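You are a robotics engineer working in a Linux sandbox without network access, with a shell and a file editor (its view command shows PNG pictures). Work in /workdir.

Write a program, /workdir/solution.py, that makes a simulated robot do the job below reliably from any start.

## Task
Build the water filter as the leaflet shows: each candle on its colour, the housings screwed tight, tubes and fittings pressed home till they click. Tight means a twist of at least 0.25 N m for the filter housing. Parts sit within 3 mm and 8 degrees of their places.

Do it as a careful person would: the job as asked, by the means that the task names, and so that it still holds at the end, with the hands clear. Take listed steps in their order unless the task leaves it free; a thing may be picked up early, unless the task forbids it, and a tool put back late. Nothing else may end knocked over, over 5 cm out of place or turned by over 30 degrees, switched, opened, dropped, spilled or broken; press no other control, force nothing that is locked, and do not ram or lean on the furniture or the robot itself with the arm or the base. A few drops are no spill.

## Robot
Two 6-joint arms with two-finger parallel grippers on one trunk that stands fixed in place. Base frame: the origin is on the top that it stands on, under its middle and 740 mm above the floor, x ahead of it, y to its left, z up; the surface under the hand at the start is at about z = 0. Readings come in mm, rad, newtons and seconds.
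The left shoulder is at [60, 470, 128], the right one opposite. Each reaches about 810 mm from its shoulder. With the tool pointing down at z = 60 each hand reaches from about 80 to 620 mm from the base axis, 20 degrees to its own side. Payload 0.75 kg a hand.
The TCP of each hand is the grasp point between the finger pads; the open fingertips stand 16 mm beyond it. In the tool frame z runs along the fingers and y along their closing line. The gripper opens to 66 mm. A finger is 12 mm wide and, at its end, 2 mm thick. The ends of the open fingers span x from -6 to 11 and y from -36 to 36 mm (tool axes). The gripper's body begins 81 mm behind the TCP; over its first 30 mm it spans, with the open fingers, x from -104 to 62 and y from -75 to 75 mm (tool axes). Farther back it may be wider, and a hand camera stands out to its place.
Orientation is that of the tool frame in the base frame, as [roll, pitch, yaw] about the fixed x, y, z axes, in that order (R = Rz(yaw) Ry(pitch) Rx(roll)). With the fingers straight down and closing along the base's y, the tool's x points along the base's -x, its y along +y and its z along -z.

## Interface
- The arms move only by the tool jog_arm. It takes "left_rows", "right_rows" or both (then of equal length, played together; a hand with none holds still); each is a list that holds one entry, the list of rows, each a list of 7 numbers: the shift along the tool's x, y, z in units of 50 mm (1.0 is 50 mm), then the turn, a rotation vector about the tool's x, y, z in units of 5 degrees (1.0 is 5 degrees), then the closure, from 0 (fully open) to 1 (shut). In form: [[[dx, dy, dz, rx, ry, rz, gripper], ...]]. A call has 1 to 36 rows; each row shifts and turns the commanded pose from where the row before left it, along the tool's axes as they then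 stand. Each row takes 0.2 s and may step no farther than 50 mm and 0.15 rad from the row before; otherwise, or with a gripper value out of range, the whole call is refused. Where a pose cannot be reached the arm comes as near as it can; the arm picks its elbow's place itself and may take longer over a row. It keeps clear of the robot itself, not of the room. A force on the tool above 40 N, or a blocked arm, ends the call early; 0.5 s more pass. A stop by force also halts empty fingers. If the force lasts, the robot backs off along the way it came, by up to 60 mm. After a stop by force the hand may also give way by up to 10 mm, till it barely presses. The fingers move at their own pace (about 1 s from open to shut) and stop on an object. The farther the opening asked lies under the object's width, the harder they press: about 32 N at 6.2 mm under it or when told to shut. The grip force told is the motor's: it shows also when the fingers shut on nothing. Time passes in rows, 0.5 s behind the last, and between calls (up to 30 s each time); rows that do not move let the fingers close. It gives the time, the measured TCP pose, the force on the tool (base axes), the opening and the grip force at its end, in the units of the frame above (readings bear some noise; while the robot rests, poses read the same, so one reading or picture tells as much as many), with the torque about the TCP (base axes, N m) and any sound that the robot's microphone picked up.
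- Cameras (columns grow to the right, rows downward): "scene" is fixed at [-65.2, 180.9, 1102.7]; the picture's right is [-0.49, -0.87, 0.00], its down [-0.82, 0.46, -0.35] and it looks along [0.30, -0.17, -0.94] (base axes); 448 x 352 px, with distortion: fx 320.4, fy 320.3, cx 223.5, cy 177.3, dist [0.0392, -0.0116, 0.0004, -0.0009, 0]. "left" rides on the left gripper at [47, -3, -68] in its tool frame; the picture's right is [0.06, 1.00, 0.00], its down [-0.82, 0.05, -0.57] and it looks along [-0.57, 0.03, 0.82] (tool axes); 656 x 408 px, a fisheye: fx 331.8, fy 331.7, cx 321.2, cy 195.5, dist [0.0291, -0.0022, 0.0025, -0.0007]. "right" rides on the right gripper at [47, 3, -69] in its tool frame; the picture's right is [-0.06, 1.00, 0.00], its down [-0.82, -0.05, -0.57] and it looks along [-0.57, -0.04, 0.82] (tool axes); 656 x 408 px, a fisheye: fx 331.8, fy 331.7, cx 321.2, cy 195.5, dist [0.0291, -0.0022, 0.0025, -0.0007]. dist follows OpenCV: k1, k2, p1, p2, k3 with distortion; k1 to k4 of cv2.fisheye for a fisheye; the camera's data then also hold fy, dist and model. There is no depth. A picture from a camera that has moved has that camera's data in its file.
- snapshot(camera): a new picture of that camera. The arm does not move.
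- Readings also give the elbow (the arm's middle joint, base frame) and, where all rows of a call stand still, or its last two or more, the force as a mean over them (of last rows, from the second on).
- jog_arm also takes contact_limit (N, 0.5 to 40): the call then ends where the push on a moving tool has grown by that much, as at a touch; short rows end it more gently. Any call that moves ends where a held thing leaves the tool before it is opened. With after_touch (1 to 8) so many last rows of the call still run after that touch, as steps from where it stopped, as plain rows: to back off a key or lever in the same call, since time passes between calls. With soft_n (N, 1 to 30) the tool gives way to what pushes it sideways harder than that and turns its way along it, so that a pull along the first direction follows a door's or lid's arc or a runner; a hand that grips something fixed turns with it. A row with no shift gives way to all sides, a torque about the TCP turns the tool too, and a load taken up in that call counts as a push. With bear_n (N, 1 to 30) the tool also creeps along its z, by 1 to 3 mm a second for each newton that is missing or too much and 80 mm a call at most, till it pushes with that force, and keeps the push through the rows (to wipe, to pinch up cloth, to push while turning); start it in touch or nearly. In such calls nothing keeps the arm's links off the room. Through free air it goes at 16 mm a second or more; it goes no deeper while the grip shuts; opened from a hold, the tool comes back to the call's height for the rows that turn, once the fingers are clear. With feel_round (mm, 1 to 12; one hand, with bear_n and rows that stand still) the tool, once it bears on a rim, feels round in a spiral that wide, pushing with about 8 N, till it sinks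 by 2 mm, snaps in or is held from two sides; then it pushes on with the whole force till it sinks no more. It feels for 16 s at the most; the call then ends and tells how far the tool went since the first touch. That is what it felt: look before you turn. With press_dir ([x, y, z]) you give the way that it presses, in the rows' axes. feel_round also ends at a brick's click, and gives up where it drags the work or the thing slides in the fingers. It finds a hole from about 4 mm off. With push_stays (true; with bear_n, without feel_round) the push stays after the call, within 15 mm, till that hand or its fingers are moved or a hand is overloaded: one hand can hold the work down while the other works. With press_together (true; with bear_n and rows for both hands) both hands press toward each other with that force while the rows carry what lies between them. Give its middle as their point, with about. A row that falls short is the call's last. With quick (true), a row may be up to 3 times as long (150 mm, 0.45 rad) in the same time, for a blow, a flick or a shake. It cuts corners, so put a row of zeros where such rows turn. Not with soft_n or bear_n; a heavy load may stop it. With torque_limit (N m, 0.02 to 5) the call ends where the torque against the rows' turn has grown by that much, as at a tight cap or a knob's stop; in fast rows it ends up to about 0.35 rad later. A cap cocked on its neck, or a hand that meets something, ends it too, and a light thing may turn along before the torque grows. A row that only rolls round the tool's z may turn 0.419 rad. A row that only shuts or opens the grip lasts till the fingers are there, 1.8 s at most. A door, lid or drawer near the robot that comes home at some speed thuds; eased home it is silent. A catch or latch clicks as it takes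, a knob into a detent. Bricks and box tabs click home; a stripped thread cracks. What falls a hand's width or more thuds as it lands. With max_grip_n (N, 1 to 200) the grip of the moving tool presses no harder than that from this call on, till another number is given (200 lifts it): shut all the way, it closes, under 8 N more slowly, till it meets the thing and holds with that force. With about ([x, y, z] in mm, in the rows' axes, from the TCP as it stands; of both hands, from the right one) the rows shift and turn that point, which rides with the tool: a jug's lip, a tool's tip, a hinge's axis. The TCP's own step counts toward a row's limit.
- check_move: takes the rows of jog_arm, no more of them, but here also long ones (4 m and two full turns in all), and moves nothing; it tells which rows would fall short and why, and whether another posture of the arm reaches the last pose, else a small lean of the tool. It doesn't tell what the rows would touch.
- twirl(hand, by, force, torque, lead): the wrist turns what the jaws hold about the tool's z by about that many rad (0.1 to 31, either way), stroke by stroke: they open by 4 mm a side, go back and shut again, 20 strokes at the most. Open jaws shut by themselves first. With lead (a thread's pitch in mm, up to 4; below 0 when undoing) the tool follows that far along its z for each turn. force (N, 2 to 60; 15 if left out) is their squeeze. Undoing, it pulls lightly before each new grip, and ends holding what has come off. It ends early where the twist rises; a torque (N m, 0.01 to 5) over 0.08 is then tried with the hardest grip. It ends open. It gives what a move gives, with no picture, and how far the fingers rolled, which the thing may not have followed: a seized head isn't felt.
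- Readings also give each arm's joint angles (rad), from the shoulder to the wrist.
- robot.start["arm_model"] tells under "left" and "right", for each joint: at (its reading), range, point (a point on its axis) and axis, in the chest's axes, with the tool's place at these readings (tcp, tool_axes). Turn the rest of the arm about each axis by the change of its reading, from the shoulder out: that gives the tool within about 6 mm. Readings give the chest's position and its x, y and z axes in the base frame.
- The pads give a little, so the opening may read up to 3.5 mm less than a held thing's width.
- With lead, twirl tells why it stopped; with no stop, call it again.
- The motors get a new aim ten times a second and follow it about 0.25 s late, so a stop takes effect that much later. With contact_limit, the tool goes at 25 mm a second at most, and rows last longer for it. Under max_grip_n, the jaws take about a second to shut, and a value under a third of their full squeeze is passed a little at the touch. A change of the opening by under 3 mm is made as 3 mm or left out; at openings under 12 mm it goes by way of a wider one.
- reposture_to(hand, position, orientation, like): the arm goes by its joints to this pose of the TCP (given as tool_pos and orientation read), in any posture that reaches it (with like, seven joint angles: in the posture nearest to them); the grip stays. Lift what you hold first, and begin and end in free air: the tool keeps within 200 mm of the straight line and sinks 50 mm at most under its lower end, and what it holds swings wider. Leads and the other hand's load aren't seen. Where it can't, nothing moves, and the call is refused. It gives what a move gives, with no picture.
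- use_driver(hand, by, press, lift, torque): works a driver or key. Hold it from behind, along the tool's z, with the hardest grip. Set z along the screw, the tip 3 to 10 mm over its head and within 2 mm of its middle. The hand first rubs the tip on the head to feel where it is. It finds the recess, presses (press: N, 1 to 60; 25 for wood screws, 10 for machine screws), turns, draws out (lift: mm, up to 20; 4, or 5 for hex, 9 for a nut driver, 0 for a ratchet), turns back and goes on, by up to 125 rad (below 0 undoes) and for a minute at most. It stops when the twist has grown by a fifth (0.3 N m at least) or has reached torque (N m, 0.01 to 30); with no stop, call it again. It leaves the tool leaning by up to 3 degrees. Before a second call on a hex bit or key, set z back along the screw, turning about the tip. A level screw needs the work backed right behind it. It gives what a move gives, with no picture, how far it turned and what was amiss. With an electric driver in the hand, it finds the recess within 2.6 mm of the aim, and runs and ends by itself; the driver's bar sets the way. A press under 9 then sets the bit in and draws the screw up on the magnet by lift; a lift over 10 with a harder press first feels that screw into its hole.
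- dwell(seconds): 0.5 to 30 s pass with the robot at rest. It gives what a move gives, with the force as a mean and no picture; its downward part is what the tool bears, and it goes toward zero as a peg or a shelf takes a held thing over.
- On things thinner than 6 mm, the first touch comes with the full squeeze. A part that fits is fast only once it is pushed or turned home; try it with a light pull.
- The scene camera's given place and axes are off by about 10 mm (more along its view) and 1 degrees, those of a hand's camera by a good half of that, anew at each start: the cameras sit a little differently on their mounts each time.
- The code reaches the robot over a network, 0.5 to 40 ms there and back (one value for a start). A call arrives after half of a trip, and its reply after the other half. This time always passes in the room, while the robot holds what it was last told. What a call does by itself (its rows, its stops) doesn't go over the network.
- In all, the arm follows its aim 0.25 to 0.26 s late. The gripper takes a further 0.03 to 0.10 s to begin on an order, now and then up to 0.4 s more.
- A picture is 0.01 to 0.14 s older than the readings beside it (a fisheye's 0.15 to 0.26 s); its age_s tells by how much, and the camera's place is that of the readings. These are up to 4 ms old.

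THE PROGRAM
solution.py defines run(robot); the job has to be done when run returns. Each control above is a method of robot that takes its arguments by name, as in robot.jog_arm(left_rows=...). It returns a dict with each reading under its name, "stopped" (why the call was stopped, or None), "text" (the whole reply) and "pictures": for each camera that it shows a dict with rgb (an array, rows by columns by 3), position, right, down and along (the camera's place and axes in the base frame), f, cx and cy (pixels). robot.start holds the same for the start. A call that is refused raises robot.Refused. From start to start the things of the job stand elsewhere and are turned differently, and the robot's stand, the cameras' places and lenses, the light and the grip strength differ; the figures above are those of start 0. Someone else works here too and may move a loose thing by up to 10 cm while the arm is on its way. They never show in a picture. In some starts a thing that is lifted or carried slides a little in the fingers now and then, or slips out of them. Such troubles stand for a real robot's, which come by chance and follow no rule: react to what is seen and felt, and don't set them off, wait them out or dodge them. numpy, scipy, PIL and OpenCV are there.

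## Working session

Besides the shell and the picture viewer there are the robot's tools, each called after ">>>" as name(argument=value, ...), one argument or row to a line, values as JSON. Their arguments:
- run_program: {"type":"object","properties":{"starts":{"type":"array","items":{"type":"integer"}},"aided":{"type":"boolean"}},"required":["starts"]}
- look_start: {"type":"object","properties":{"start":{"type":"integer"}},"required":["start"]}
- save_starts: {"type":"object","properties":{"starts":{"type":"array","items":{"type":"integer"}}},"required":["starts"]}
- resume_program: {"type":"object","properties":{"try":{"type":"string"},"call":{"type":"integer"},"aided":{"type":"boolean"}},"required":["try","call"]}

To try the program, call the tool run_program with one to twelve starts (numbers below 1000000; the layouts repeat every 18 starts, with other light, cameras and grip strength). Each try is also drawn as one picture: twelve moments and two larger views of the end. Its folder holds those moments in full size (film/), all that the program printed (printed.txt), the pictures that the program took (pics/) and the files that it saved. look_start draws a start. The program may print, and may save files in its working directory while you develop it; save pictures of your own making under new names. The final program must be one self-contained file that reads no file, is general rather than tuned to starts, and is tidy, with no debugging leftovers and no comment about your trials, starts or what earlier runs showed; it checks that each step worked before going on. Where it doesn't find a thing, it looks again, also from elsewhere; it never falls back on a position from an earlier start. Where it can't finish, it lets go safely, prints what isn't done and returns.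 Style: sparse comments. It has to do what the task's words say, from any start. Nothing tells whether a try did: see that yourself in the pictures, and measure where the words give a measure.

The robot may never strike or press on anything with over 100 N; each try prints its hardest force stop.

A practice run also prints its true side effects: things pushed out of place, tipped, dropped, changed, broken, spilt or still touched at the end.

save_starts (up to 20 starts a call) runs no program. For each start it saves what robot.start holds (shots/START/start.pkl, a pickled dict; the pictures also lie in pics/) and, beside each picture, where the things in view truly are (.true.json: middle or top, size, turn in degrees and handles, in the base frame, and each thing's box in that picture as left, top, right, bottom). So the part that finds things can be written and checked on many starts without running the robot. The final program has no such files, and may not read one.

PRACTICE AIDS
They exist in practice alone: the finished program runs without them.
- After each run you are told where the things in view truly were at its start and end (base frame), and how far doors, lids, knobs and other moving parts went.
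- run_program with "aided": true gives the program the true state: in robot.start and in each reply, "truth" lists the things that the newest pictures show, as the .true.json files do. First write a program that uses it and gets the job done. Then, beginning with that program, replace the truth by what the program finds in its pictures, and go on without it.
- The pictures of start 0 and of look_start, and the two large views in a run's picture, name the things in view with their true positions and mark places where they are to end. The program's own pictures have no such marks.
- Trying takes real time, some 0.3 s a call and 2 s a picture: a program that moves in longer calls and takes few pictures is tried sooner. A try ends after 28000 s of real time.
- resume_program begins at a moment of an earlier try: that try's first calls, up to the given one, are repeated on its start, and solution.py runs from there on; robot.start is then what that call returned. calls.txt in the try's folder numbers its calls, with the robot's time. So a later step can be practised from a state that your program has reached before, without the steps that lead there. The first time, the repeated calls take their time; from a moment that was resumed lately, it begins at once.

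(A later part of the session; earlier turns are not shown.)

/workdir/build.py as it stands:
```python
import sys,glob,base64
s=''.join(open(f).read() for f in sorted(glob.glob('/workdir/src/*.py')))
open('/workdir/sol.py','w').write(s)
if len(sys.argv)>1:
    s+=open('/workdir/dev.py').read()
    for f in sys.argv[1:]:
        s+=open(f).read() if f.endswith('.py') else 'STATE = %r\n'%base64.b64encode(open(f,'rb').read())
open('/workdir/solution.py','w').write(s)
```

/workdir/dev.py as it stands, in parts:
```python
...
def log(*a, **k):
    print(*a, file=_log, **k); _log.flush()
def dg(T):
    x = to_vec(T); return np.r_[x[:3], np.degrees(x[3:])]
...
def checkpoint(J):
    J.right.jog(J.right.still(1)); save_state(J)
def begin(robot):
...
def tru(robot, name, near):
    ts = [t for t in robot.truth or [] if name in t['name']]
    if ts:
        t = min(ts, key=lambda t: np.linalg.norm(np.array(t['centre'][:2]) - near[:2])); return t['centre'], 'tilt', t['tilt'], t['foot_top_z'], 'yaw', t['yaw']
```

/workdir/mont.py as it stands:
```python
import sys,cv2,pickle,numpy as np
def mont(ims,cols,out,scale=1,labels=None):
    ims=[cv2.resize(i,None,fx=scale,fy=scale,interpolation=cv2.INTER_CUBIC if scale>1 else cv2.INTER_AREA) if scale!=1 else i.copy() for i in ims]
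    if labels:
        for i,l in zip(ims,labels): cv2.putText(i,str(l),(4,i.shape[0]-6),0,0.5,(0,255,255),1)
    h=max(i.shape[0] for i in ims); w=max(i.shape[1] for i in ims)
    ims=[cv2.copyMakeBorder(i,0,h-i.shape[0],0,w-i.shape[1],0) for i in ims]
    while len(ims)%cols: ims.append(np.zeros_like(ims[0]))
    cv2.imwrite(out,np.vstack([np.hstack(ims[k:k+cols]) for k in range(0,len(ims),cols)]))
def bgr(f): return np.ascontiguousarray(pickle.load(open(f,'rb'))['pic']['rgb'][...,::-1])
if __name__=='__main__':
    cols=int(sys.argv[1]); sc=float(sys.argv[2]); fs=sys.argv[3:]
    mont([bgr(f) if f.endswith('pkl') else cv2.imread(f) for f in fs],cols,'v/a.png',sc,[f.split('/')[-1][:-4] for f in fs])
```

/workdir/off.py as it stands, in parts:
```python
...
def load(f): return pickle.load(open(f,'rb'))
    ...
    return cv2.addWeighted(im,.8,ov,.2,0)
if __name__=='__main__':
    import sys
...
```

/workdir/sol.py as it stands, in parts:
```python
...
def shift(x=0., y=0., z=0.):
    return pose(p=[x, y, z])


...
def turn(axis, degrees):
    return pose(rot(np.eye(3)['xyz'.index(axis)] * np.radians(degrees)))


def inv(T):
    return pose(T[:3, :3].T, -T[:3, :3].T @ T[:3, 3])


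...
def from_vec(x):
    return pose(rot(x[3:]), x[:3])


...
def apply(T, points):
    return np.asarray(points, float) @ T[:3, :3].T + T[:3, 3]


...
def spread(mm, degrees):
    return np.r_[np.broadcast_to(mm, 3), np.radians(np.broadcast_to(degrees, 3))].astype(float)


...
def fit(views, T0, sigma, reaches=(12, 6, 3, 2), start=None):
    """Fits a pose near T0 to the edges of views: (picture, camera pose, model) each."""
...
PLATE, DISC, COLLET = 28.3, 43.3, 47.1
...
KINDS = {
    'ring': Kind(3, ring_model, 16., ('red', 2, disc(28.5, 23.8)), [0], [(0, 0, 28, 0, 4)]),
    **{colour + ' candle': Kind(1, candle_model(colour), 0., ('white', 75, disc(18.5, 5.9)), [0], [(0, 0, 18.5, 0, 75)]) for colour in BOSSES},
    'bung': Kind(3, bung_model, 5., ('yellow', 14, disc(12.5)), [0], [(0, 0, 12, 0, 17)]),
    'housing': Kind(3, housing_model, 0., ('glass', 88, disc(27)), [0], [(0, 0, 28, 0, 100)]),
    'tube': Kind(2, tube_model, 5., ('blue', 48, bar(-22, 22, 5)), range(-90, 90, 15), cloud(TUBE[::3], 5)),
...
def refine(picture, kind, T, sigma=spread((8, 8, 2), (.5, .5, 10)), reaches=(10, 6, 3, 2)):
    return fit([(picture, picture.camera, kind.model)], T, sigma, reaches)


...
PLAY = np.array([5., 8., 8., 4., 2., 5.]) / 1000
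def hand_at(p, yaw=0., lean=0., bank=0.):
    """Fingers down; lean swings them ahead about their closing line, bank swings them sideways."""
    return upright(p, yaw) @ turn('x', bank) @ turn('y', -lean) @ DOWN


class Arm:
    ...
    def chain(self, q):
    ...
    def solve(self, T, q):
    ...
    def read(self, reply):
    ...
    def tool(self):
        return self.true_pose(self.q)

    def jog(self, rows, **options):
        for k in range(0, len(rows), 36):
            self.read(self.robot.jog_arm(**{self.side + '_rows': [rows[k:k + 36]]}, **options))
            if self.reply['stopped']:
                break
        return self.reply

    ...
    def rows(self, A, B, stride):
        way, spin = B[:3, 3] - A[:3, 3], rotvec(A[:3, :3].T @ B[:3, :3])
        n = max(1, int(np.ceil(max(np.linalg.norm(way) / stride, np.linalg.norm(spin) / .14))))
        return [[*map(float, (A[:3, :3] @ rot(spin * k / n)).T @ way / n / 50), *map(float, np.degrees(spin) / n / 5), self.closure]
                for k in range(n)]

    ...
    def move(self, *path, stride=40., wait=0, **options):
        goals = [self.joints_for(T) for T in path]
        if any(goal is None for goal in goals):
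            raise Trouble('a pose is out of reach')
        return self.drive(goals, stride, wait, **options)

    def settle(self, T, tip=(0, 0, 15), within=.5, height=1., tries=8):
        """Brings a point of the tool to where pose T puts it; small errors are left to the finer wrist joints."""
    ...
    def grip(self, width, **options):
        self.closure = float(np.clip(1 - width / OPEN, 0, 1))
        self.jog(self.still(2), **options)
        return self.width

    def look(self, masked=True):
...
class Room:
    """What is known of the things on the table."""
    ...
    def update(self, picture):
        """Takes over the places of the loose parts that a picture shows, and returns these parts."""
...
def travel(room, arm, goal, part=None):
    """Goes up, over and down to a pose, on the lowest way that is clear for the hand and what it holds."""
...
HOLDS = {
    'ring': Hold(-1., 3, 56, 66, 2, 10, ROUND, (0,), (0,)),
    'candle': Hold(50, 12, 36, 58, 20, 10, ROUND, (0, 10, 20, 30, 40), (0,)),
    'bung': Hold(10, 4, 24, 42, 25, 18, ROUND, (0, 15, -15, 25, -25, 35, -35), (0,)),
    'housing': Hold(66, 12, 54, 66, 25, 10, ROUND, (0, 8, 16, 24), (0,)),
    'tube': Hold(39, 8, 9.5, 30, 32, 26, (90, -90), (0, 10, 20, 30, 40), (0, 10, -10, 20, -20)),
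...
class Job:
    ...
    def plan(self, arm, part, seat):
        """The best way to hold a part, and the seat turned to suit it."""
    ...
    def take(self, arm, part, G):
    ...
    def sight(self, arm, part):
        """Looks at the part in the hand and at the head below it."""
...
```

```bash
cd /workdir; cut -c1-400 runs/010*/log.txt | grep -v "^ head\|^ take"
```

```text
STATE 61
ring (15, 60, 0, 0, np.float64(0.0))
 width 51.3 0.4
 width 54.1
 hand 77 [0. 0. 0. 0. 0. 0.] 0 106
 rel [-2.63 -4.04 24.44 -0.76  0.65  0.79] 54.1 0.1
 hand 80 [0. 0. 0. 0. 0. 0.] 0 106
 rel [ 1.61 -1.37 20.99 -0.19 -0.16 -0.56] 54.1 0.0
 rel [-0.28 -0.49 16.7   0.13  0.09  0.34]
 rel [-0.72 -1.5  11.59 -0.25  0.42 -0.17] [1.7 0.5 2.8]
 hand 85 [0. 0. 0. 0. 0. 0.] 0 106
 check 89 [-0.   -0.03  5.    0.    0.    0.  ] 0 120 ([322.0, -448.0, 18.0], 'tilt', 0, [16.0, 20.0], 'yaw', -85.0)
 pressed [2.59 0.81 1.46] [1.  1.4 9.1]
 check 102 [-0.   -0.03  5.    0.    0.    0.  ] 0 112 ([322.0, -448.0, 18.0], 'tilt', 0, [16.0, 20.0], 'yaw', -85.0)
ring (0, 30, 0, 0, np.float64(0.1))
 width 49.7 0.6
 width 49.5
 hand 118 [0. 0. 0. 0. 0. 0.] 0 98
 rel [-2.42  0.36 31.49 -0.45  0.13  1.22] 49.5 0.1
 hand 121 [0. 0. 0. 0. 0. 0.] 0 98
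 rel [ 1.12  0.5  18.54 -0.33  0.05  0.19] 49.5 0.0
 rel [-0.05 -0.06 17.27  0.17 -0.07 -0.  ]
 rel [ 0.96 -0.61 12.66 -0.   -0.18 -0.12] [ 0.6 -1.   4.4]
 hand 129 [0. 0. 0. 0. 0. 0.] 0 98
 check 133 [-0.01 -0.    5.    0.    0.    0.  ] 0 120 ([322.0, -448.0, 18.0], 'tilt', 0, [16.0, 20.0], 'yaw', -85.0)
 pressed [ 1.77 -0.19  1.68] [0.7 0.  9.9]
 check 140 [-0.01 -0.    5.    0.    0.    0.  ] 0 115 ([322.0, -448.0, 18.0], 'tilt', 0, [16.0, 20.0], 'yaw', -85.0)
ring (75, 15, 0, 0, np.float64(1.1))
 width 53.5 1.5
 width 52.8
 hand 156 [0. 0. 0. 0. 0. 0.] 0 106
 rel [ 1.33 -4.46 29.25  0.14 -0.73  1.45] 52.8 0.0
 hand 159 [0. 0. 0. 0. 0. 0.] 0 106
 rel [-2.29  1.35 20.11  0.42  0.07 -0.15] 52.8 0.0
 rel [ 0.09  0.   17.88 -0.17 -0.59  0.09]
 rel [ 0.22  0.15  5.03 -0.43 -0.09  0.22] [-0.8  1.2  2.5]
 hand 163 [0. 0. 0. 0. 0. 0.] 0 106
 check 167 [-0.01 -0.01  5.    0.    0.    0.  ] 0 120 ([327.0, -450.0, 18.0], 'tilt', 0, [16.0, 20.0], 'yaw', -85.0)
 pressed [0.71 4.63 1.9 ] [-1.  -0.7  9.6]
 check 180 [-0.01 -0.01  5.    0.    0.    0.  ] 0 116 ([327.0, -450.0, 18.0], 'tilt', 0, [16.0, 20.0], 'yaw', -85.0)
```

```bash
cd /workdir && cat > exp.py <<'E'
def run(robot):
    J=begin(robot); robot=J.robot; R=J.right; room=J.room
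    rng=np.random.default_rng(1); data=[]
    for T in (hand_at([310,-260,200],20),hand_at([310,-80,180],40)):
        R.move(T,wait=2); q0=R.q; c=q0+R.slack; c0=q0; rec=[]
        for k in range(60):
            new=np.where(rng.random(6)<.5,c0+rng.uniform(-1,1,6)*(PLAY+.012),c+rng.uniform(-1,1,6)*.004)
            R.jog(R.rows(R.chain(c)[0],R.chain(new)[0],10.)); c=new; rec.append((c,R.q,R.force,R.reply['right_torque']))
        data.append(rec)
    pickle.dump(data,open('fr.pkl','wb'))
    def rel(seat,part): return dg(inv(seat)@R.tool@part.hold)
    def check(seat):
        p=R.look(); f=refine(p,KINDS['ring'],shift(z=5)@seat,spread((2,2,8),8),(20,10,6,3,2)); log(' check',p.n,dg(inv(seat)@f.T),f.hits,f.tried,tru(robot,'ring',seat[:3,3]))
    gp=grasp_pose
    globals()['grasp_pose']=lambda h,*a: gp(h,*a)@shift(y=26.2)
    for k,(y,off) in enumerate(((90,0),(0,.8),(-90,1.6))):
        HOLDS['ring']=HOLDS['ring']._replace(width=4,opening=20,low=-.5,squeeze=15)
        part=[p for p in room.parts if p.name=='ring' and not p.fitted][-1]
        c,G,seat=J.plan(R,part,room.head@shift(0,y,PLATE)); log('ring',J.chosen)
        J.take(R,part,G)
        travel(room,R,shift(z=40)@seat@G,part)
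        S=J.sight(R,part)@seat; log(' rel',rel(S,part),R.width,R.reply['right_finger_force'])
        R.move(shift(z=20)@S@inv(part.hold),stride=6); S=J.sight(R,part)@seat; log(' rel',rel(S,part),R.width,R.reply['right_finger_force'])
        R.settle(S@shift(off,0,17)@inv(part.hold),tip=part.hold[:3,3],within=.35); log(' rel',rel(S,part))
        R.grip(12); R.move(shift(z=15)@R.tool); R.closure=0; R.move(shift(z=30)@S@G@shift(y=-26)); check(S)
        part.T=seat; part.fitted=True
    checkpoint(J)
E
python3 build.py exp.py runs/010_start12/s0061.pkl
```

```text
(no output)
```

>>> resume_program(
  try="010_start12",
  call=61,
  aided=true,
)

```text
start 12: the program ran to its end; ended at 242 s after 199 calls; force stops 0; side effects: none; picture: runs/011_start12/film.png
truly, at the start (base frame, mm): sealing ring middle [236.0, -454.0, 18.0], turned -87.0 degrees; sediment candle middle [405.0, -103.0, 38.0], turned -87.0 degrees; candle bung middle [260.0, -570.0, 14.0], turned -89.0 degrees; sealing ring middle [324.0, -450.0, 18.0], turned -87.0 degrees; carbon candle middle [404.0, 56.0, 38.0], turned -97.0 degrees; candle bung middle [318.0, -569.0, 14.0], turned -89.0 degrees; sealing ring middle [412.0, -446.0, 18.0], turned -87.0 degrees; mineral candle middle [408.0, -22.0, 38.0], turned -83.0 degrees; candle bung middle [376.0, -568.0, 14.0], turned -89.0 degrees; filter housing middle [413.0, -180.0, 50.0], turned -92.0 degrees; filter housing middle [398.0, -275.0, 50.0], turned -87.0 degrees; filter housing middle [407.0, -361.0, 50.0], turned -87.0 degrees; link tube middle [124.0, 68.0, 32.0], turned -80.0 degrees; link tube middle [173.0, 77.0, 32.0], turned -80.0 degrees; inlet elbow middle [268.0, 77.0, 25.0], turned -80.0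 degrees; pressure gauge middle [225.0, 112.0, 26.0], turned -80.0 degrees
truly, at the end (base frame, mm): sealing ring middle [309.0, -168.0, 40.0], turned -63.0 degrees; sediment candle middle [405.0, -103.0, 38.0], turned -87.0 degrees; sealing ring middle [305.0, -79.0, 41.0], turned -44.0 degrees; carbon candle middle [404.0, 56.0, 38.0], turned -97.0 degrees; sealing ring middle [313.0, -259.0, 41.0], turned -129.0 degrees; mineral candle middle [408.0, -22.0, 38.0], turned -83.0 degrees; filter housing middle [413.0, -180.0, 50.0], turned -92.0 degrees; filter housing middle [398.0, -275.0, 50.0], turned -87.0 degrees; filter housing middle [407.0, -361.0, 50.0], turned -87.0 degrees; link tube middle [124.0, 68.0, 32.0], turned -80.0 degrees; link tube middle [173.0, 77.0, 32.0], turned -80.0 degrees; inlet elbow middle [268.0, 77.0, 25.0], turned -80.0 degrees; pressure gauge middle [225.0, 112.0, 26.0], turned -80.0 degrees; filter spout middle [313.0, 111.0, 87.0], turned 100.0 degrees; flow knob middle [534.0, -448.0, 10.0], turned -88.0 degrees; filter base middle [283.0, -169.0, 28.0], turned -87.0 degrees
```

```bash
cd /workdir; cut -c1-400 runs/011*/log.txt
```

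```text
ring (15, 60, 0, 0, np.float64(0.0))
 take 186 50 [ 3.45 -1.41  1.8   0.22 -0.05 -0.18] 92 98 tool [  5.89   3.45 -52.3   -1.34  -0.87   0.89]
 take 191 0 [ 0.27 -0.56 -1.04 -0.13  0.07 -0.  ] 80 84 tool [ 0.42  1.53 -0.93 -0.36 -0.04 -0.06]
 width 4.0 17.5
 width 4.0
 hand 196 [-0.67  1.41 -0.07 -0.44 -0.43 -0.  ] 62 65
 head [ 0.56 -0.79 -0.61 -0.16 -0.02 -0.08] 58 97
 rel [-1.61 -3.93 33.57 -1.52  0.37  0.19] 4.0 17.7
 hand 199 [ 0.02  0.   -0.04  0.13  0.05  0.  ] 62 65
 head [ 1.19 -1.13 -1.08  0.05 -0.21  0.16] 42 95
 rel [ 2.24  1.06 21.65  0.08  0.41 -0.18] 4.0 17.6
 rel [ 0.58 -0.52 17.53  0.32 -0.24  0.02]
 check 212 [ 0.2   0.13 11.07 13.74  5.71 -0.45] 85 120 ([305.0, -79.0, 41.0], 'tilt', 15, [30.0, 52.0], 'yaw', -44.0)
ring (15, 45, 0, 0, np.float64(0.0))
 take 215 50 [ 2.74 -1.42  1.65 -0.08 -0.36 -0.13] 95 98 tool [  2.92   3.79 -48.77  -0.8    0.33  -0.33]
 take 220 0 [-0.12 -0.96 -0.41 -0.06  0.14  0.  ] 80 84 tool [ 0.13  1.63  0.33 -0.22 -0.16 -0.26]
 width 3.7 17.4
 width 3.7
 hand 225 [-0.82  1.92 -0.28 -0.45  0.09 -0.  ] 64 64
 head [ 0.99 -0.47  0.03 -0.13 -0.13 -0.21] 80 134
 rel [-4.38 -3.47 35.86 -1.36  1.27  0.34] 3.7 17.2
 hand 228 [0.01 0.03 0.07 0.07 0.05 0.  ] 62 64
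 head [ 0.87 -0.45  0.12 -0.1  -0.09 -0.2 ] 67 116
 rel [ 2.19 -0.65 21.39  0.01 -0.16 -0.16] 3.7 17.0
 rel [ 0.98 -0.21 17.95  0.26  0.38  0.01]
 check 234 [-0.04 -0.07 10.75  5.17 13.33  0.  ] 77 120 ([309.0, -168.0, 41.0], 'tilt', 14, [30.0, 51.0], 'yaw', -62.0)
ring (75, 30, 0, 0, np.float64(1.0))
 take 237 50 [ 3.73 -1.84  1.74  0.21 -0.01 -0.08] 94 99 tool [ -1.02   7.17 -46.56  -0.45  -0.6    0.43]
 take 242 0 [ 0.3  -0.47 -0.34  0.    0.03  0.04] 86 87 tool [-1.35 -0.48 -0.1  -0.14 -0.24 -0.04]
 width 3.5 17.4
 width 3.5
 hand 247 [ 0.93  1.86 -0.06 -0.21 -0.72  0.05] 64 65
 head [ 1.63 -0.13  0.79 -0.01  0.08 -0.14] 80 137
 rel [-0.26 -1.53 33.12 -0.89 -1.76  0.17] 3.5 17.8
 hand 250 [ 0.04  0.03 -0.09  0.2  -0.14 -0.02] 65 65
 head [ 1.61 -0.18  0.79  0.01  0.06 -0.19] 75 133
 rel [-2.54 -1.09 23.77  0.25  0.25 -0.68] 3.5 17.0
 rel [ 1.64 -0.06 17.21  0.21  0.45  0.1 ]
 check 259 [ 0.13 -0.24 11.08  1.79 15.74  0.31] 80 120 ([313.0, -259.0, 41.0], 'tilt', 16, [30.0, 52.0], 'yaw', -129.0)
STATE 260
```

```bash
cd /workdir && cat > exp.py <<'E'
def run(robot):
    J=begin(robot); robot=J.robot; R=J.right; room=J.room
    def check(seat):
        p=R.look(); f=max((fit([(p,p.camera,ring_model)],shift(z=5)@seat,spread((2,2,8),8),(20,10,6,3,2),start=seat@shift(z=z)) for z in (1,6,11)),key=lambda f:f.hits); log(' check',p.n,dg(inv(seat)@f.T),f.hits,f.tried,tru(robot,'ring',seat[:3,3]))
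        h=fit([(p,p.camera,head_model)],room.head,spread((3,3,1.5),.3),(10,6,3,2)).T
        return f.T,h@inv(room.head)@seat
    for y,r in ((-90,24.5),(0,25.5),(90,24)):
        seat=room.head@shift(0,y,PLATE); R.closure=0
        R.move(seat@hand_at([0,0,60],20)); T,S=check(seat)
        n=S[:3,:3].T@T[:3,2]; a=np.degrees(np.arctan2(-n[1],-n[0]))
        yaw=(a-90-20+90)%180-90+20; side=np.sign(np.cos(np.radians(yaw+90-a)))
        G=lambda z: S@hand_at([0,0,z],yaw)@shift(-3.75,side*(r-33),-15)
        R.move(G(45)); R.move(G(26),stride=6); R.settle(G(24),tip=(3.75,side*33,15))
        tip=lambda: apply(turn('z',-a)@inv(S)@R.tool,[3.75,side*33,15])
        for z in (19,16,13,10,7,4):
            R.move(G(z),stride=3,wait=2); log(' ',z,tip(),R.force)
        R.move(G(40)); check(S)
    log([t for t in robot.truth if t['name'] in('filter base','flow knob')])
    checkpoint(J)
E
python3 build.py exp.py runs/011_start12/s0260.pkl; tail -3 runs/011_start12/calls.txt
cat > t10.py <<'E'
from off import *
D=load('runs/011_start12/fr.pkl')
for rec in D:
    c=np.array([r[0] for r in rec])*1e3; q=np.array([r[1] for r in rec])*1e3
    for j in range(6):
        dq=np.diff(q[:,j]); e=(c-q)[1:,j]; 
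        up=dq>.5; dn=dq<-.5; st=~up&~dn; g=(np.median(e[up])+np.median(e[dn]))/2
        s=(e-g)*np.sign(dq); big=np.abs(dq)>5; sm=~st&~big
        print(j,'g %.1f'%g,'big %.1f+-%.1f'%(s[big].mean(),s[big].std()),'small %.1f+-%.1f'%(s[sm].mean(),s[sm].std()),'stuck max',np.sort(np.abs(e-g)[st])[-4:].round(1),'steps',np.sort(np.abs(dq[~st]))[:9].round(1),'creep %.2f'%np.abs(dq[st]).mean())
E
python3 t10.py
```

```text
258 241.7 s jog_arm
259 241.7 s snapshot
260 242.5 s jog_arm
0 g 2.4 big 6.2+-2.7 small 2.3+-3.5 stuck max [5.4 6.3 8.3 8.5] steps [0.5 0.5 0.6 0.7 0.8 0.8 0.8 0.8 0.9] creep 0.28
1 g -3.3 big 7.5+-2.9 small 3.3+-7.0 stuck max [5.9 6.5 7.3 7.5] steps [0.5 0.6 0.7 0.7 0.7 0.9 0.9 0.9 1. ] creep 0.31
2 g 6.4 big 5.3+-2.6 small 0.7+-4.7 stuck max [1.8 3.  5.9 7.5] steps [0.5 0.5 0.6 0.7 0.8 0.8 0.8 0.9 0.9] creep 0.25
3 g -0.9 big 2.2+-2.6 small 0.5+-2.4 stuck max [1.6 2.1 3.  6.1] steps [0.7 0.7 0.7 0.7 0.8 0.9 1.1 1.3 1.3] creep 0.26
4 g -5.9 big 0.8+-2.7 small -0.3+-3.3 stuck max [1.2 3.7 4.5] steps [0.5 0.7 1.  1.  1.1 1.1 1.2 1.4 1.4] creep 0.15
5 g 0.6 big 4.8+-3.2 small 0.4+-4.4 stuck max [ 4.9  5.4  7.1 10.7] steps [0.5 0.6 0.8 0.8 0.8 0.8 0.9 0.9 0.9] creep 0.25
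0 g 1.2 big 4.5+-1.7 small 1.3+-3.2 stuck max [6.1 6.3 6.5 6.9] steps [0.5 0.5 0.5 0.6 0.7 0.7 0.7 0.7 0.7] creep 0.26
1 g 1.8 big 10.4+-3.5 small 2.3+-7.5 stuck max [11.4 11.7 11.8 14.9] steps [0.5 0.6 0.6 0.6 0.6 0.6 0.7 0.7 0.7] creep 0.26
2 g -11.5 big 4.1+-6.0 small -1.3+-6.8 stuck max [ 3.9  4.   4.5 12.5] steps [0.5 0.6 0.7 0.7 0.7 0.8 0.9 0.9 0.9] creep 0.32
3 g 3.1 big 3.5+-2.9 small 0.4+-2.3 stuck max [2.8 3.1 4.7 6.4] steps [0.5 0.6 0.6 0.9 1.2 1.6 1.7 1.7 1.9] creep 0.14
4 g 8.8 big -1.2+-3.7 small 0.1+-4.6 stuck max [3.7] steps [0.6 0.7 0.7 1.  1.2 1.3 1.6 1.7 1.7] creep 0.44
5 g -4.3 big 3.1+-2.5 small 2.4+-3.5 stuck max [4.8 6.5 6.9 6.9] steps [0.5 0.5 0.6 0.6 0.7 0.7 0.8 0.9 0.9] creep 0.29
```

>>> resume_program(
  try="011_start12",
  call=260,
  aided=true,
)

```text
start 12: the program ran to its end; ended at 310 s after 65 calls; force stops 0; side effects: none; picture: runs/012_start12/film.png
truly, at the start (base frame, mm): sealing ring middle [236.0, -454.0, 18.0], turned -87.0 degrees; sediment candle middle [405.0, -103.0, 38.0], turned -87.0 degrees; candle bung middle [260.0, -570.0, 14.0], turned -89.0 degrees; sealing ring middle [324.0, -450.0, 18.0], turned -87.0 degrees; carbon candle middle [404.0, 56.0, 38.0], turned -97.0 degrees; candle bung middle [318.0, -569.0, 14.0], turned -89.0 degrees; sealing ring middle [412.0, -446.0, 18.0], turned -87.0 degrees; mineral candle middle [408.0, -22.0, 38.0], turned -83.0 degrees; candle bung middle [376.0, -568.0, 14.0], turned -89.0 degrees; filter housing middle [413.0, -180.0, 50.0], turned -92.0 degrees; filter housing middle [398.0, -275.0, 50.0], turned -87.0 degrees; filter housing middle [407.0, -361.0, 50.0], turned -87.0 degrees; link tube middle [124.0, 68.0, 32.0], turned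 -80.0 degrees; link tube middle [173.0, 77.0, 32.0], turned -80.0 degrees; inlet elbow middle [268.0, 77.0, 25.0], turned -80.0 degrees; pressure gauge middle [225.0, 112.0, 26.0], turned -80.0 degrees
truly, at the end (base frame, mm): sealing ring middle [311.0, -167.0, 42.0], turned -44.0 degrees; sediment candle middle [405.0, -103.0, 38.0], turned -87.0 degrees; candle bung middle [260.0, -570.0, 14.0], turned -89.0 degrees; sealing ring middle [305.0, -78.0, 32.0], turned -43.0 degrees; carbon candle middle [404.0, 56.0, 38.0], turned -97.0 degrees; candle bung middle [318.0, -569.0, 14.0], turned -89.0 degrees; sealing ring middle [313.0, -258.0, 32.0], turned -128.0 degrees; mineral candle middle [408.0, -22.0, 38.0], turned -83.0 degrees; candle bung middle [376.0, -568.0, 14.0], turned -89.0 degrees; filter housing middle [413.0, -180.0, 50.0], turned -92.0 degrees; filter housing middle [403.0, -274.0, 50.0], turned -87.0 degrees; filter housing middle [407.0, -361.0, 50.0], turned -87.0 degrees; link tube middle [124.0, 68.0, 32.0], turned -80.0 degrees; link tube middle [173.0, 77.0, 32.0], turned -80.0 degrees; inlet elbow middle [268.0, 77.0, 25.0], turned -80.0 degrees; pressure gauge middle [225.0, 112.0, 26.0], turned -80.0 degrees
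```

```bash
cd /workdir && cut -c1-600 runs/012*/log.txt; cat > t10.py <<'E'
from off import *
D=load('runs/011_start12/fr.pkl'); ims=[]
for j in range(6):
  for rec in D:
    c=np.array([r[0] for r in rec])*1e3; q=np.array([r[1] for r in rec])*1e3
    im=np.full((150,610,3),255,np.uint8); m=q[:,j].mean(); im[-1]=0
    for v,col in ((c,(0,0,255)),(q,(0,0,0))):
        cv2.polylines(im,[np.c_[np.arange(60)*10+5,75-(v[:,j]-m)*3].astype(np.int32)],False,col,1,cv2.LINE_AA)
    ims.append(im)
mont(ims,2,'v/a.png')
E
python3 t10.py
```

```text
 check 263 [ 0.74  0.1  10.73  1.86  9.26  0.07] 67 120 ([313.0, -258.0, 40.0], 'tilt', 9, [32.0, 48.0], 'yaw', -128.0)
  19 [24.57 -0.33 19.69] [ 1.2 -0.5  4.4]
  16 [25.18 -0.08 14.9 ] [0.1 0.7 4.1]
  13 [23.15 -0.62 14.83] [-8.8 -4.4  4. ]
  10 [23.21 -1.2  14.47] [ 0.   0.3 16. ]
  7 [25.63  1.26  5.52] [-1.6  0.1 11.9]
  4 [25.46  1.17  5.47] [-8.1 -8.  11.5]
 check 282 [ 0.85 -0.06  1.46  4.08 -0.55  0.15] 43 120 ([313.0, -258.0, 32.0], 'tilt', 0, [30.0, 34.0], 'yaw', -128.0)
 check 285 [ 0.85 -0.4   9.89  1.79 12.6   0.  ] 72 120 ([309.0, -168.0, 40.0], 'tilt', 12, [30.0, 50.0], 'yaw', -63.0)
  19 [27.19  2.2  16.75] [-2.1 -1.2  1.4]
  16 [26.93  1.13 16.82] [-10.1  -9.8   0.3]
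  13 [26.9  -2.7  13.64] [-2.1  0.3  5.9]
  10 [26.6  -2.54 11.11] [-3.2  3.   5.8]
  7 [23.27  2.58  5.39] [-4.2  1.3  1.7]
  4 [23.99  0.83  3.73] [0.5 0.4 3.3]
 check 304 [  2.83   2.13  12.35 -15.52  15.92  -0.15] 102 120 ([312.0, -165.0, 42.0], 'tilt', 22, [29.0, 56.0], 'yaw', -49.0)
 check 307 [ 0.04 -0.47  1.65  0.52  0.83 -0.  ] 47 120 ([305.0, -78.0, 32.0], 'tilt', 0, [30.0, 34.0], 'yaw', -43.0)
  19 [24.88  1.01 20.06] [-1.2 -2.8  1. ]
  16 [24.12 -0.97 17.82] [0.2 2.  3. ]
  13 [23.83  0.35 11.92] [-0.6 -0.7  2.3]
  10 [23.77 -0.13 10.23] [-6.  -8.   0.3]
  7 [23.45  0.02  6.61] [1.3 2.3 2.9]
  4 [23.59 -0.88  5.32] [-7.4 -8.9  1.7]
 check 324 [ 0.23 -0.4   1.32  0.18  0.63  0.  ] 45 120 ([305.0, -78.0, 32.0], 'tilt', 0, [30.0, 34.0], 'yaw', -43.0)
[]
STATE 325
```

View /workdir/v/a.png

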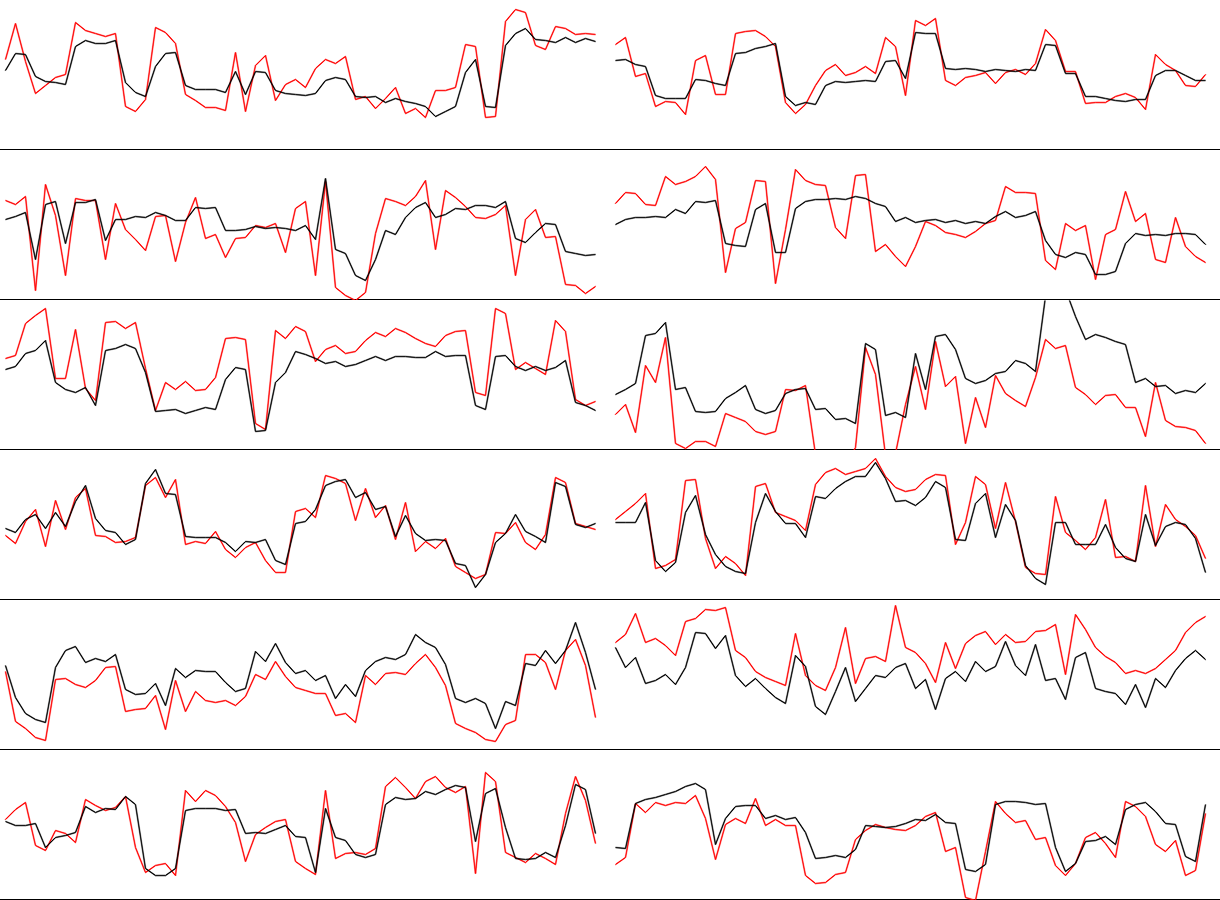

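```bash
cd /workdir && cat >> off.py <<'E'
E
python3 - <<'E'
s=open('/workdir/off.py').read()
s=s.replace("if __name__","""def job(f):
    n,arms,room,parts=load(glob.glob(f)[0]); J=Job.__new__(Job)
    for side in arms:
        a=Arm.__new__(Arm); vars(a).update(arms[side]); a.q=a.zero; a.width=66; setattr(J,side,a)
    J.room=Room([J.right,J.left]); vars(J.room).update(room)
    for p,d in zip(J.room.parts,parts): vars(p).update(d)
    return J
if __name__""")
open('/workdir/off.py','w').write(s)
E
cat > t10.py <<'E'
from off import *
R=job('runs/010*/s0061.pkl').right
D=load('runs/011_start12/fr.pkl')
rec=D[1]
c=np.array([r[0] for r in rec]); q=np.array([r[1] for r in rec]); tau=np.array([R.chain(r[1])[1].T@np.r_[np.array(r[2])/1000,r[3]] for r in rec])
K=[np.median((np.diff(tau[:,j])/np.diff((c-q)[:,j]))[np.abs(np.diff((c-q)[:,j]))>.004]) for j in range(6)]; print(np.array(K))
np.set_printoptions(precision=1)
for k in range(20,60): print(k,(c-q)[k,:5]*1e3,(tau[k]/K*1e3)[:3],'off',(tau[k]/K-(c-q)[k])[:3]*1e3,'gap',(R.chain(c[k])[0]-R.chain(q[k])[0])[:3,3],'step',(R.chain(c[k])[0]-R.chain(c[k-1])[0])[:3,3])
E
python3 t10.py
```

```text
[-37.14 -16.95 -91.99 -12.57 -40.1  -10.3 ]
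20 [  6.3   4.9 -15.1   4.2   7.2] [  4.6 -46.8 -25.7] off [ -1.8 -51.7 -10.6] gap [-2.1  3.7  2.3] step [-2.1  7.7  7.5]
21 [  5.2   4.5 -15.4   8.7   7.7] [  0.8 -26.4 -13.7] off [ -4.4 -30.9   1.7] gap [-2.5  3.8  2.5] step [-2.5  2.   0.1]
22 [  5.6  -9.6 -12.2   6.6   7.9] [   4.1 -108.8  -15.8] off [ -1.5 -99.2  -3.5] gap [-3.1  2.3  8.1] step [-2.2 -1.3  6.6]
23 [  2.4 -13.1 -15.5   2.3  13.3] [   3.2 -127.7  -13.5] off [   0.7 -114.6    2. ] gap [-1.5  0.5 10.7] step [ 0.5 -3.   2.7]
24 [ 3.   7.1 -8.1  1.6  6.1] [-4.2 11.2 -7.9] off [-7.2  4.   0.2] gap [-1.   1.6 -0.9] step [  1.6   3.6 -11.6]
25 [ 4.8  7.9 -1.5  2.5  9.9] [-2.3 81.1  6.7] off [-7.1 73.2  8.2] gap [-2.9  0.4 -3.1] step [-5.6 -6.6 -9.9]
26 [  2.7 -16.2  -8.4   1.5   6.3] [ -4.2 -90.7 -10.3] off [ -6.9 -74.5  -1.9] gap [-1.5  0.5  9.9] step [ 0.5  0.1 14.3]
27 [  7.9 -12.9 -13.4   0.9   5.2] [ 10.8 -83.4  -8.5] off [  2.9 -70.5   4.9] gap [-2.8  2.8 10. ] step [-0.5  7.2  7.1]
28 [  4.5 -11.6 -13.5   4.8  20.4] [ -1.3 -40.3  14.8] off [ -5.9 -28.6  28.3] gap [-3.7 -0.2  9.4] step [-0.4 -4.6  1.5]
29 [ -5.7 -16.2   4.5   2.9   5.1] [-9.8 18.9 25.4] off [-4.1 35.2 21. ] gap [ 0.1 -3.6  6.1] step [ 6.2 -4.8 -3.4]
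30 [ 3.9 -8.1 -4.3  5.4 12. ] [ 1.3 34.1 31. ] off [-2.6 42.1 35.3] gap [-3.5 -0.1  5. ] step [-10.7   4.8  -6.7]
31 [ 2.9 -0.2 -6.5  6.1  5.2] [  7.4 -91.2 -33.1] off [  4.4 -91.1 -26.6] gap [-2.   1.6  2. ] step [2.1 3.4 0.3]
32 [ 5.1 -2.  -1.7  2.   8.9] [ 3.3 59.2 25. ] off [-1.8 61.3 26.7] gap [-3.1  0.1  1.5] step [-2.9 -2.2 -6. ]
33 [ -4.2  -3.1 -17.4   3.8  11.9] [ -5.8 -91.8 -17. ] off [ -1.6 -88.7   0.4] gap [1.5 0.2 6.6] step [ 8.2 -4.9  5.4]
34 [-5.2 -4.4 -9.2 -1.7  1.2] [ -6.  -92.6 -22.4] off [ -0.8 -88.2 -13.2] gap [ 3.  -0.3  4.7] step [ 4.9 -2.  -0.7]
35 [ -3.1  -4.7 -21.5   5.9  12.7] [ -3.  -76.3 -14.6] off [  0.2 -71.7   6.9] gap [1.  1.1 8.5] step [-0.7  3.7  7.1]
36 [-1.8 -3.5 -4.5  9.3  8.7] [ 5.6 13.1 15.7] off [ 7.4 16.5 20.2] gap [-1.4 -0.3  2.9] step [-4.8 -1.  -5.5]
37 [ -0.5  -0.1 -15.6   3.   13.3] [-11.9 -38.6 -10.5] off [-11.4 -38.5   5.1] gap [-0.1  0.6  4.7] step [1.2 1.5 1.8]
38 [-4.9 -1.  -0.5  3.   7.4] [-8.8 46.5 20.8] off [-3.9 47.5 21.3] gap [ 0.6 -2.1  0.6] step [ 2.4 -4.7 -5.7]
39 [-0.7  8.1 -7.2  7.5  2.2] [  1.4 -49.  -31.9] off [  2.1 -57.2 -24.7] gap [-0.2  1.9 -1.6] step [-3.4  3.6 -3.3]
40 [  0.7   8.5 -13.2  -0.1   7.7] [  4.6 -34.2 -26.1] off [  3.9 -42.8 -12.9] gap [0.6 1.5 0. ] step [ 2.2 -0.3  1.5]
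41 [ -1.4   7.6 -14.2  -0.8  11.6] [ -0.7 -30.3 -11.9] off [  0.7 -37.9   2.3] gap [1.2 0.4 0.8] step [ 3.4 -1.8  0.8]
42 [ 2.4  6.1 -1.8  1.7  4.4] [ 4.8 21.5 -1.5] off [ 2.3 15.4  0.3] gap [-1.3  0.7 -2.2] step [-2.4 -1.5 -2.6]
43 [  5.   -6.8 -14.6   3.5  16.9] [-10.9   6.7  32.4] off [-15.9  13.5  47. ] gap [-2.9  1.   7.4] step [-6.4 -0.5  6.5]
44 [  1.6  -4.9 -18.6   8.7  18. ] [ 1.2  2.8 26.5] off [-0.4  7.7 45.1] gap [-2.1  1.3  7.8] step [-2.9  1.9  2. ]
45 [  0.6  11.1 -18.9  -3.3   8.4] [  1.5 -31.1 -20.8] off [  0.8 -42.2  -1.9] gap [1.9 2.2 0.6] step [ 8.1 -0.5 -7.2]
46 [  0.6   7.4 -23.6   1.4  14.1] [  5.6 -48.3 -22.2] off [  5.  -55.7   1.4] gap [0.8 2.3 3.7] step [-0.2 -1.3  5.2]
47 [ -2.4   9.7 -18.1  -1.6   7.6] [  9.7 -63.9 -24.1] off [ 12.  -73.5  -5.9] gap [2.7 1.5 1. ] step [ 5.4 -1.8  0. ]
48 [ -1.8  -1.7 -23.2   2.1  13.5] [ -9.6 -34.9  16.1] off [ -7.9 -33.2  39.3] gap [1.3 1.3 7.7] step [-0.4  1.2  9.1]
49 [ -1.5  13.5 -19.3   8.3  11.4] [ 7.6 -1.3  1.5] off [  9.1 -14.8  20.8] gap [ 0.5  2.5 -0.4] step [-1.5  2.2 -7.8]
50 [  1.4  13.7 -17.6  -3.6  10.4] [  5.7 -17.3  -7.5] off [  4.3 -31.   10.2] gap [ 1.3  1.9 -1. ] step [ 2.6 -1.3 -0.7]
51 [  2.8  17.2 -21.2   0.7  10.3] [  5.9 -45.5 -29.5] off [  3.1 -62.8  -8.3] gap [ 0.6  3.5 -1.6] step [ 0.9  2.3 -4.6]
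52 [ 0.6  3.8 -8.4 -0.   4.7] [ -0.1 -57.  -16.5] off [ -0.7 -60.9  -8.1] gap [0.3 1.  0.7] step [ 0.4 -1.2  4.6]
53 [ -3.3   7.4 -19.4   9.7  11.3] [-11.6 -45.7 -27.1] off [ -8.3 -53.1  -7.8] gap [0.8 1.9 2.4] step [-1.4  3.7  1.5]
54 [ 7.1 -8.3  1.5 -0.4  3.4] [-1.2 27.6 19.3] off [-8.3 36.  17.8] gap [-3.5  0.5  3.4] step [-6.3 -1.6  1.6]
55 [  1.8  -9.1 -11.6   7.2   9.5] [ 16.1 -84.   -5.6] off [ 14.2 -74.9   6. ] gap [-2.   1.1  7.6] step [-0.   2.2  4.4]
56 [  0.1   5.2 -11.1   1.    6.6] [ -5.4 -75.7 -31.6] off [ -5.6 -80.9 -20.4] gap [0.4 1.2 0.9] step [ 1.9 -0.3 -6.2]
57 [ -3.6  -4.4 -12.5  -0.9   8.6] [ -7.6 -90.3 -20. ] off [ -3.9 -85.9  -7.5] gap [ 1.8 -0.6  5.8] step [ 1.5 -3.1  4.5]
58 [ -2.1  -7.2 -12.8   1.    9.5] [-10.2 -80.8  -4.5] off [ -8.1 -73.6   8.4] gap [ 0.7 -0.3  7.2] step [ 0.2 -1.   1.8]
59 [  2.1  -6.2 -20.2   4.6  14.3] [  7.8 -20.1  15.7] off [  5.7 -13.9  35.9] gap [-1.2  1.6  8.9] step [-0.1  0.5  2.3]
```

```bash
cd /workdir && cat > t10.py <<'E'
from off import *
R=job('runs/010*/s0061.pkl').right
D=load('runs/011_start12/fr.pkl')
for rec in D:
  c=np.array([r[0] for r in rec]); q=np.array([r[1] for r in rec])
  for dec in (9,3,2):
    T=R.chain(c[0])[0]; cc=[c[0]]
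    for k in range(1,60):
        for row in R.rows(R.chain(c[k-1])[0],R.chain(c[k])[0],10.):
            row=np.round(row,dec); T=T@from_vec(np.r_[row[:3]*50,np.radians(row[3:6]*5)])
        cc.append(R.solve(T,c[k]))
    e=(np.array(cc)-q)[1:]*1e3; dq=np.diff(q,axis=0)*1e3; out=[]
    for j in range(6):
        b=np.abs(dq[:,j])>3; A=np.c_[np.ones(b.sum()),np.sign(dq[b,j])]; x=np.linalg.lstsq(A,e[b,j],rcond=None)[0]; out.append('%.1f+-%.1f'%(x[1],(A@x-e[b,j]).std()))
    print(dec,out)
np.set_printoptions(precision=1)
rec=D[0]; c=np.array([r[0] for r in rec]); q=np.array([r[1] for r in rec])
for k in range(22,44): print(k,'dc',(c[k]-c[k-1])*1e3,'dq',(q[k]-q[k-1])*1e3,'e',(c-q)[k]*1e3)
E
python3 t10.py
```

```text
9 ['5.2+-3.6', '7.2+-3.4', '5.2+-2.3', '1.6+-2.7', '0.7+-2.7', '4.3+-3.4']
3 ['5.2+-3.7', '7.2+-3.4', '5.2+-2.4', '1.6+-2.7', '0.6+-2.7', '4.3+-3.4']
2 ['5.1+-3.6', '7.1+-3.4', '5.4+-3.5', '1.6+-2.8', '0.7+-3.3', '4.0+-3.5']
9 ['4.4+-1.6', '8.8+-3.8', '3.8+-5.3', '2.7+-2.9', '-0.4+-4.4', '3.4+-3.2']
3 ['4.4+-1.7', '8.8+-3.8', '3.7+-5.2', '2.7+-2.9', '-0.4+-4.4', '3.3+-3.2']
2 ['4.3+-2.7', '8.7+-4.7', '4.1+-5.5', '2.7+-3.0', '-0.6+-4.1', '3.0+-5.4']
22 dc [-0.8 -7.6 13.  -5.9  0.9 -3.7] dq [-1.1 -7.8  9.9 -1.7 -3.7 -0.8] e [-5.8 -9.  13.6 -2.1 -5.8  1.4]
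23 dc [19.3  6.4  0.3 -2.7 -1.8 -5.3] dq [ 7.   0.1  4.  -2.8 -3.1  0.4] e [ 6.5 -2.7  9.8 -2.  -4.5 -4.3]
24 dc [-19.6   0.5  -0.6   3.3   2.8 -13. ] dq [-7.6  0.3 -0.7  3.3  1.  -8. ] e [-5.6 -2.5  9.9 -2.  -2.7 -9.3]
25 dc [ 15.3   3.7 -28.    1.7   7.5   8.9] dq [  7.7   0.9 -20.6  -0.4  12.4   0.4] e [ 2.   0.2  2.5  0.1 -7.5 -0.7]
26 dc [ 3.1 -0.6 -1.9 -6.1 -1.7  2.2] dq [-0.4 -0.5  0.1  0.9 -3.2 -0.4] e [ 5.5  0.1  0.5 -6.9 -6.1  1.9]
27 dc [-14.9   1.4  32.9  -3.8   6.    2. ] dq [-5.9  0.4 16.3 -6.8  6.   1.5] e [-3.5  1.1 17.1 -3.9 -6.1  2.4]
28 dc [ 5.5 -9.4 -2.4 -0.1 -5.   0.7] dq [-1.3 -0.5  3.2 -1.3 -6.4  1.1] e [ 3.3 -7.8 11.5 -2.7 -4.7  2. ]
29 dc [  1.5  14.4   3.7  20.2  -3.7 -13.9] dq [-0.3 -0.7  6.9 13.6 -3.7 -3.6] e [ 5.1  7.3  8.3  3.9 -4.6 -8.4]
30 dc [-2.6  2.6 -1.6  1.1 -1.2 -2.3] dq [-0.4  1.8 -0.9  0.7  1.  -0.5] e [  2.9   8.1   7.7   4.4  -6.8 -10.2]
31 dc [  6.1 -24.9  -9.8  -3.1  -0.7  -2.1] dq [  0.8  -4.7  -1.2   3.9  -3.3 -11.4] e [  8.2 -12.1  -1.   -2.7  -4.2  -0.9]
32 dc [ 3.2 31.4  3.9 14.  -0.  28.2] dq [ 4.3 20.4 -1.8  8.   1.7 21.3] e [ 7.  -1.1  4.8  3.4 -5.9  6.1]
33 dc [ -1.2 -35.2   1.2  -1.   -7.5 -22.7] dq [  1.  -23.8   0.9   1.4  -7.7  -9.7] e [  4.8 -12.5   5.1   1.   -5.7  -6.9]
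34 dc [ 2.1 -2.7 -2.4 -1.7  0.9  1.7] dq [-0.8 -1.2 -1.7  0.7  4.8 -0.9] e [  7.6 -14.1   4.4  -1.4  -9.6  -4.3]
35 dc [-14.2  -1.6   0.6 -12.3  -3.1   0.2] dq [-5.6 -7.4  0.6 -6.  -3.9 -4.9] e [-1.  -8.3  4.5 -7.7 -8.8  0.7]
36 dc [ 1.1  2.6  3.5 10.8 15.8 -0.6] dq [-0.5 -1.7  1.2  1.7  8.3 -0.8] e [ 0.5 -4.1  6.7  1.4 -1.3  1. ]
37 dc [-3.9 19.7  2.7 -9.8 -3.   1.8] dq [ 0.5  7.   1.4 -5.5  3.1  0.9] e [-3.9  8.6  8.1 -2.8 -7.5  2. ]
38 dc [ 3.2 11.5 -1.3  3.9  3.6 20.6] dq [-2.1  9.5 -1.1  0.8  1.4 16.7] e [ 1.5 10.7  7.9  0.3 -5.2  5.9]
39 dc [  3.6  -0.9   2.5 -11.2   0.1   2.9] dq [ 1.4 -1.2  1.1 -9.8 -0.5  2.3] e [ 3.7 10.9  9.3 -1.1 -4.6  6.5]
40 dc [-8.7 -1.3 -1.3 12.4 -0.4 -3.1] dq [-0.7  5.5  0.1  6.9  1.5 -0.5] e [-4.3  4.1  7.9  4.4 -6.5  3.9]
41 dc [  1.7   3.   -1.8 -16.4   3.4  -3.6] dq [-1.   3.5 -0.3 -6.   6.6  0.3] e [-1.6  3.6  6.4 -6.  -9.6 -0. ]
42 dc [-2.8  5.4 -1.9  3.1  3.2  5.6] dq [-1.   1.6 -0.1 -2.5 -2.6  2.4] e [-3.5  7.4  4.6 -0.4 -3.8  3.2]
43 dc [  8.9 -23.1  -0.8  -2.3  -4.4   1.8] dq [-3.3 -5.1  2.1  0.4 -1.5 -1.3] e [  8.8 -10.6   1.7  -3.1  -6.7   6.2]
```

```bash
cd /workdir && cat > exp.py <<'E'
def run(robot):
    J=begin(robot); robot=J.robot; R=J.right; room=J.room
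    rng=np.random.default_rng(1)
    R.move(hand_at([250,-200,150],20),wait=2); c0=R.q.copy(); c=[c0+R.slack]
    def go(*qs):
        rows=[]
        for q in qs: rows+=R.rows(R.chain(c[0])[0],R.chain(q)[0],50.); c[0]=q
        R.jog(rows); return (R.q-c[0])*1e3
    W=np.array([0,0,0,1,1,0.]); go(c0)
    prof={'1row':lambda t:[t],'4row':lambda t:list(np.linspace(c[0],t,5)[1:]),
      'runup1':lambda t:[t-.02*W,t-.02*W,t],'runup3':lambda t:[t-.02*W*f for f in (1,1,.66,.33,0)],'runup6':lambda t:[t-.02*W*f for f in (1,1,.83,.66,.5,.33,.16,0)],
      'dither':lambda t:[t+W*a*(-1)**k for k,a in enumerate(np.linspace(.012,0,13))],
      'ditherall':lambda t:[t+(PLAY+.004)*2*a*(-1)**k for k,a in enumerate(np.linspace(1,0,13))]}
    for name,f in prof.items():
        E=np.array([go(*f(c0+W*rng.uniform(-.008,.008,6))) for k in range(12)]); log(name,E.mean(0),E.std(0))
    for k in range(6):
        q=R.q; t=c[0]; go(*[t+np.eye(6)[1]*.035*(-1)**k*f for f in (.25,.5,.75,1)]); log('J2',(R.q-q)*1e3)
    for j in (3,4):
        q=R.q; out=[]
        for s in [1]*12+[-1]*12: go(c[0]+np.eye(6)[j]*.001*s); out.append((R.q-q)[j]*1e3)
        log(j,np.round(out,1))
E
python3 build.py exp.py runs/010_start12/s0061.pkl
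```

```text
(no output)
```

>>> resume_program(
  try="010_start12",
  call=61,
)

```text
start 12: the program ran to its end; ended at 271 s after 140 calls; force stops 0; side effects: none; picture: runs/013_start12/film.png
truly, at the start (base frame, mm): sealing ring middle [236.0, -454.0, 18.0], turned -87.0 degrees; sediment candle middle [405.0, -103.0, 38.0], turned -87.0 degrees; candle bung middle [260.0, -570.0, 14.0], turned -89.0 degrees; sealing ring middle [324.0, -450.0, 18.0], turned -87.0 degrees; carbon candle middle [404.0, 56.0, 38.0], turned -97.0 degrees; candle bung middle [318.0, -569.0, 14.0], turned -89.0 degrees; sealing ring middle [412.0, -446.0, 18.0], turned -87.0 degrees; mineral candle middle [408.0, -22.0, 38.0], turned -83.0 degrees; candle bung middle [376.0, -568.0, 14.0], turned -89.0 degrees; filter housing middle [413.0, -180.0, 50.0], turned -92.0 degrees; filter housing middle [398.0, -275.0, 50.0], turned -87.0 degrees; filter housing middle [407.0, -361.0, 50.0], turned -87.0 degrees; link tube middle [124.0, 68.0, 32.0], turned -80.0 degrees; link tube middle [173.0, 77.0, 32.0], turned -80.0 degrees; inlet elbow middle [268.0, 77.0, 25.0], turned -80.0 degrees; pressure gauge middle [225.0, 112.0, 26.0], turned -80.0 degrees
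truly, at the end (base frame, mm): sealing ring middle [236.0, -454.0, 18.0], turned -87.0 degrees; sediment candle middle [405.0, -103.0, 38.0], turned -87.0 degrees; candle bung middle [260.0, -570.0, 14.0], turned -89.0 degrees; sealing ring middle [324.0, -450.0, 18.0], turned -87.0 degrees; carbon candle middle [404.0, 56.0, 38.0], turned -97.0 degrees; candle bung middle [318.0, -569.0, 14.0], turned -89.0 degrees; sealing ring middle [412.0, -446.0, 18.0], turned -87.0 degrees; mineral candle middle [408.0, -22.0, 38.0], turned -83.0 degrees; candle bung middle [376.0, -568.0, 14.0], turned -89.0 degrees; filter housing middle [413.0, -180.0, 50.0], turned -92.0 degrees; filter housing middle [398.0, -275.0, 50.0], turned -87.0 degrees; filter housing middle [407.0, -361.0, 50.0], turned -87.0 degrees; link tube middle [124.0, 68.0, 32.0], turned -80.0 degrees; link tube middle [173.0, 77.0, 32.0], turned -80.0 degrees; inlet elbow middle [268.0, 77.0, 25.0], turned -80.0 degrees; pressure gauge middle [225.0, 112.0, 26.0], turned -80.0 degrees
```

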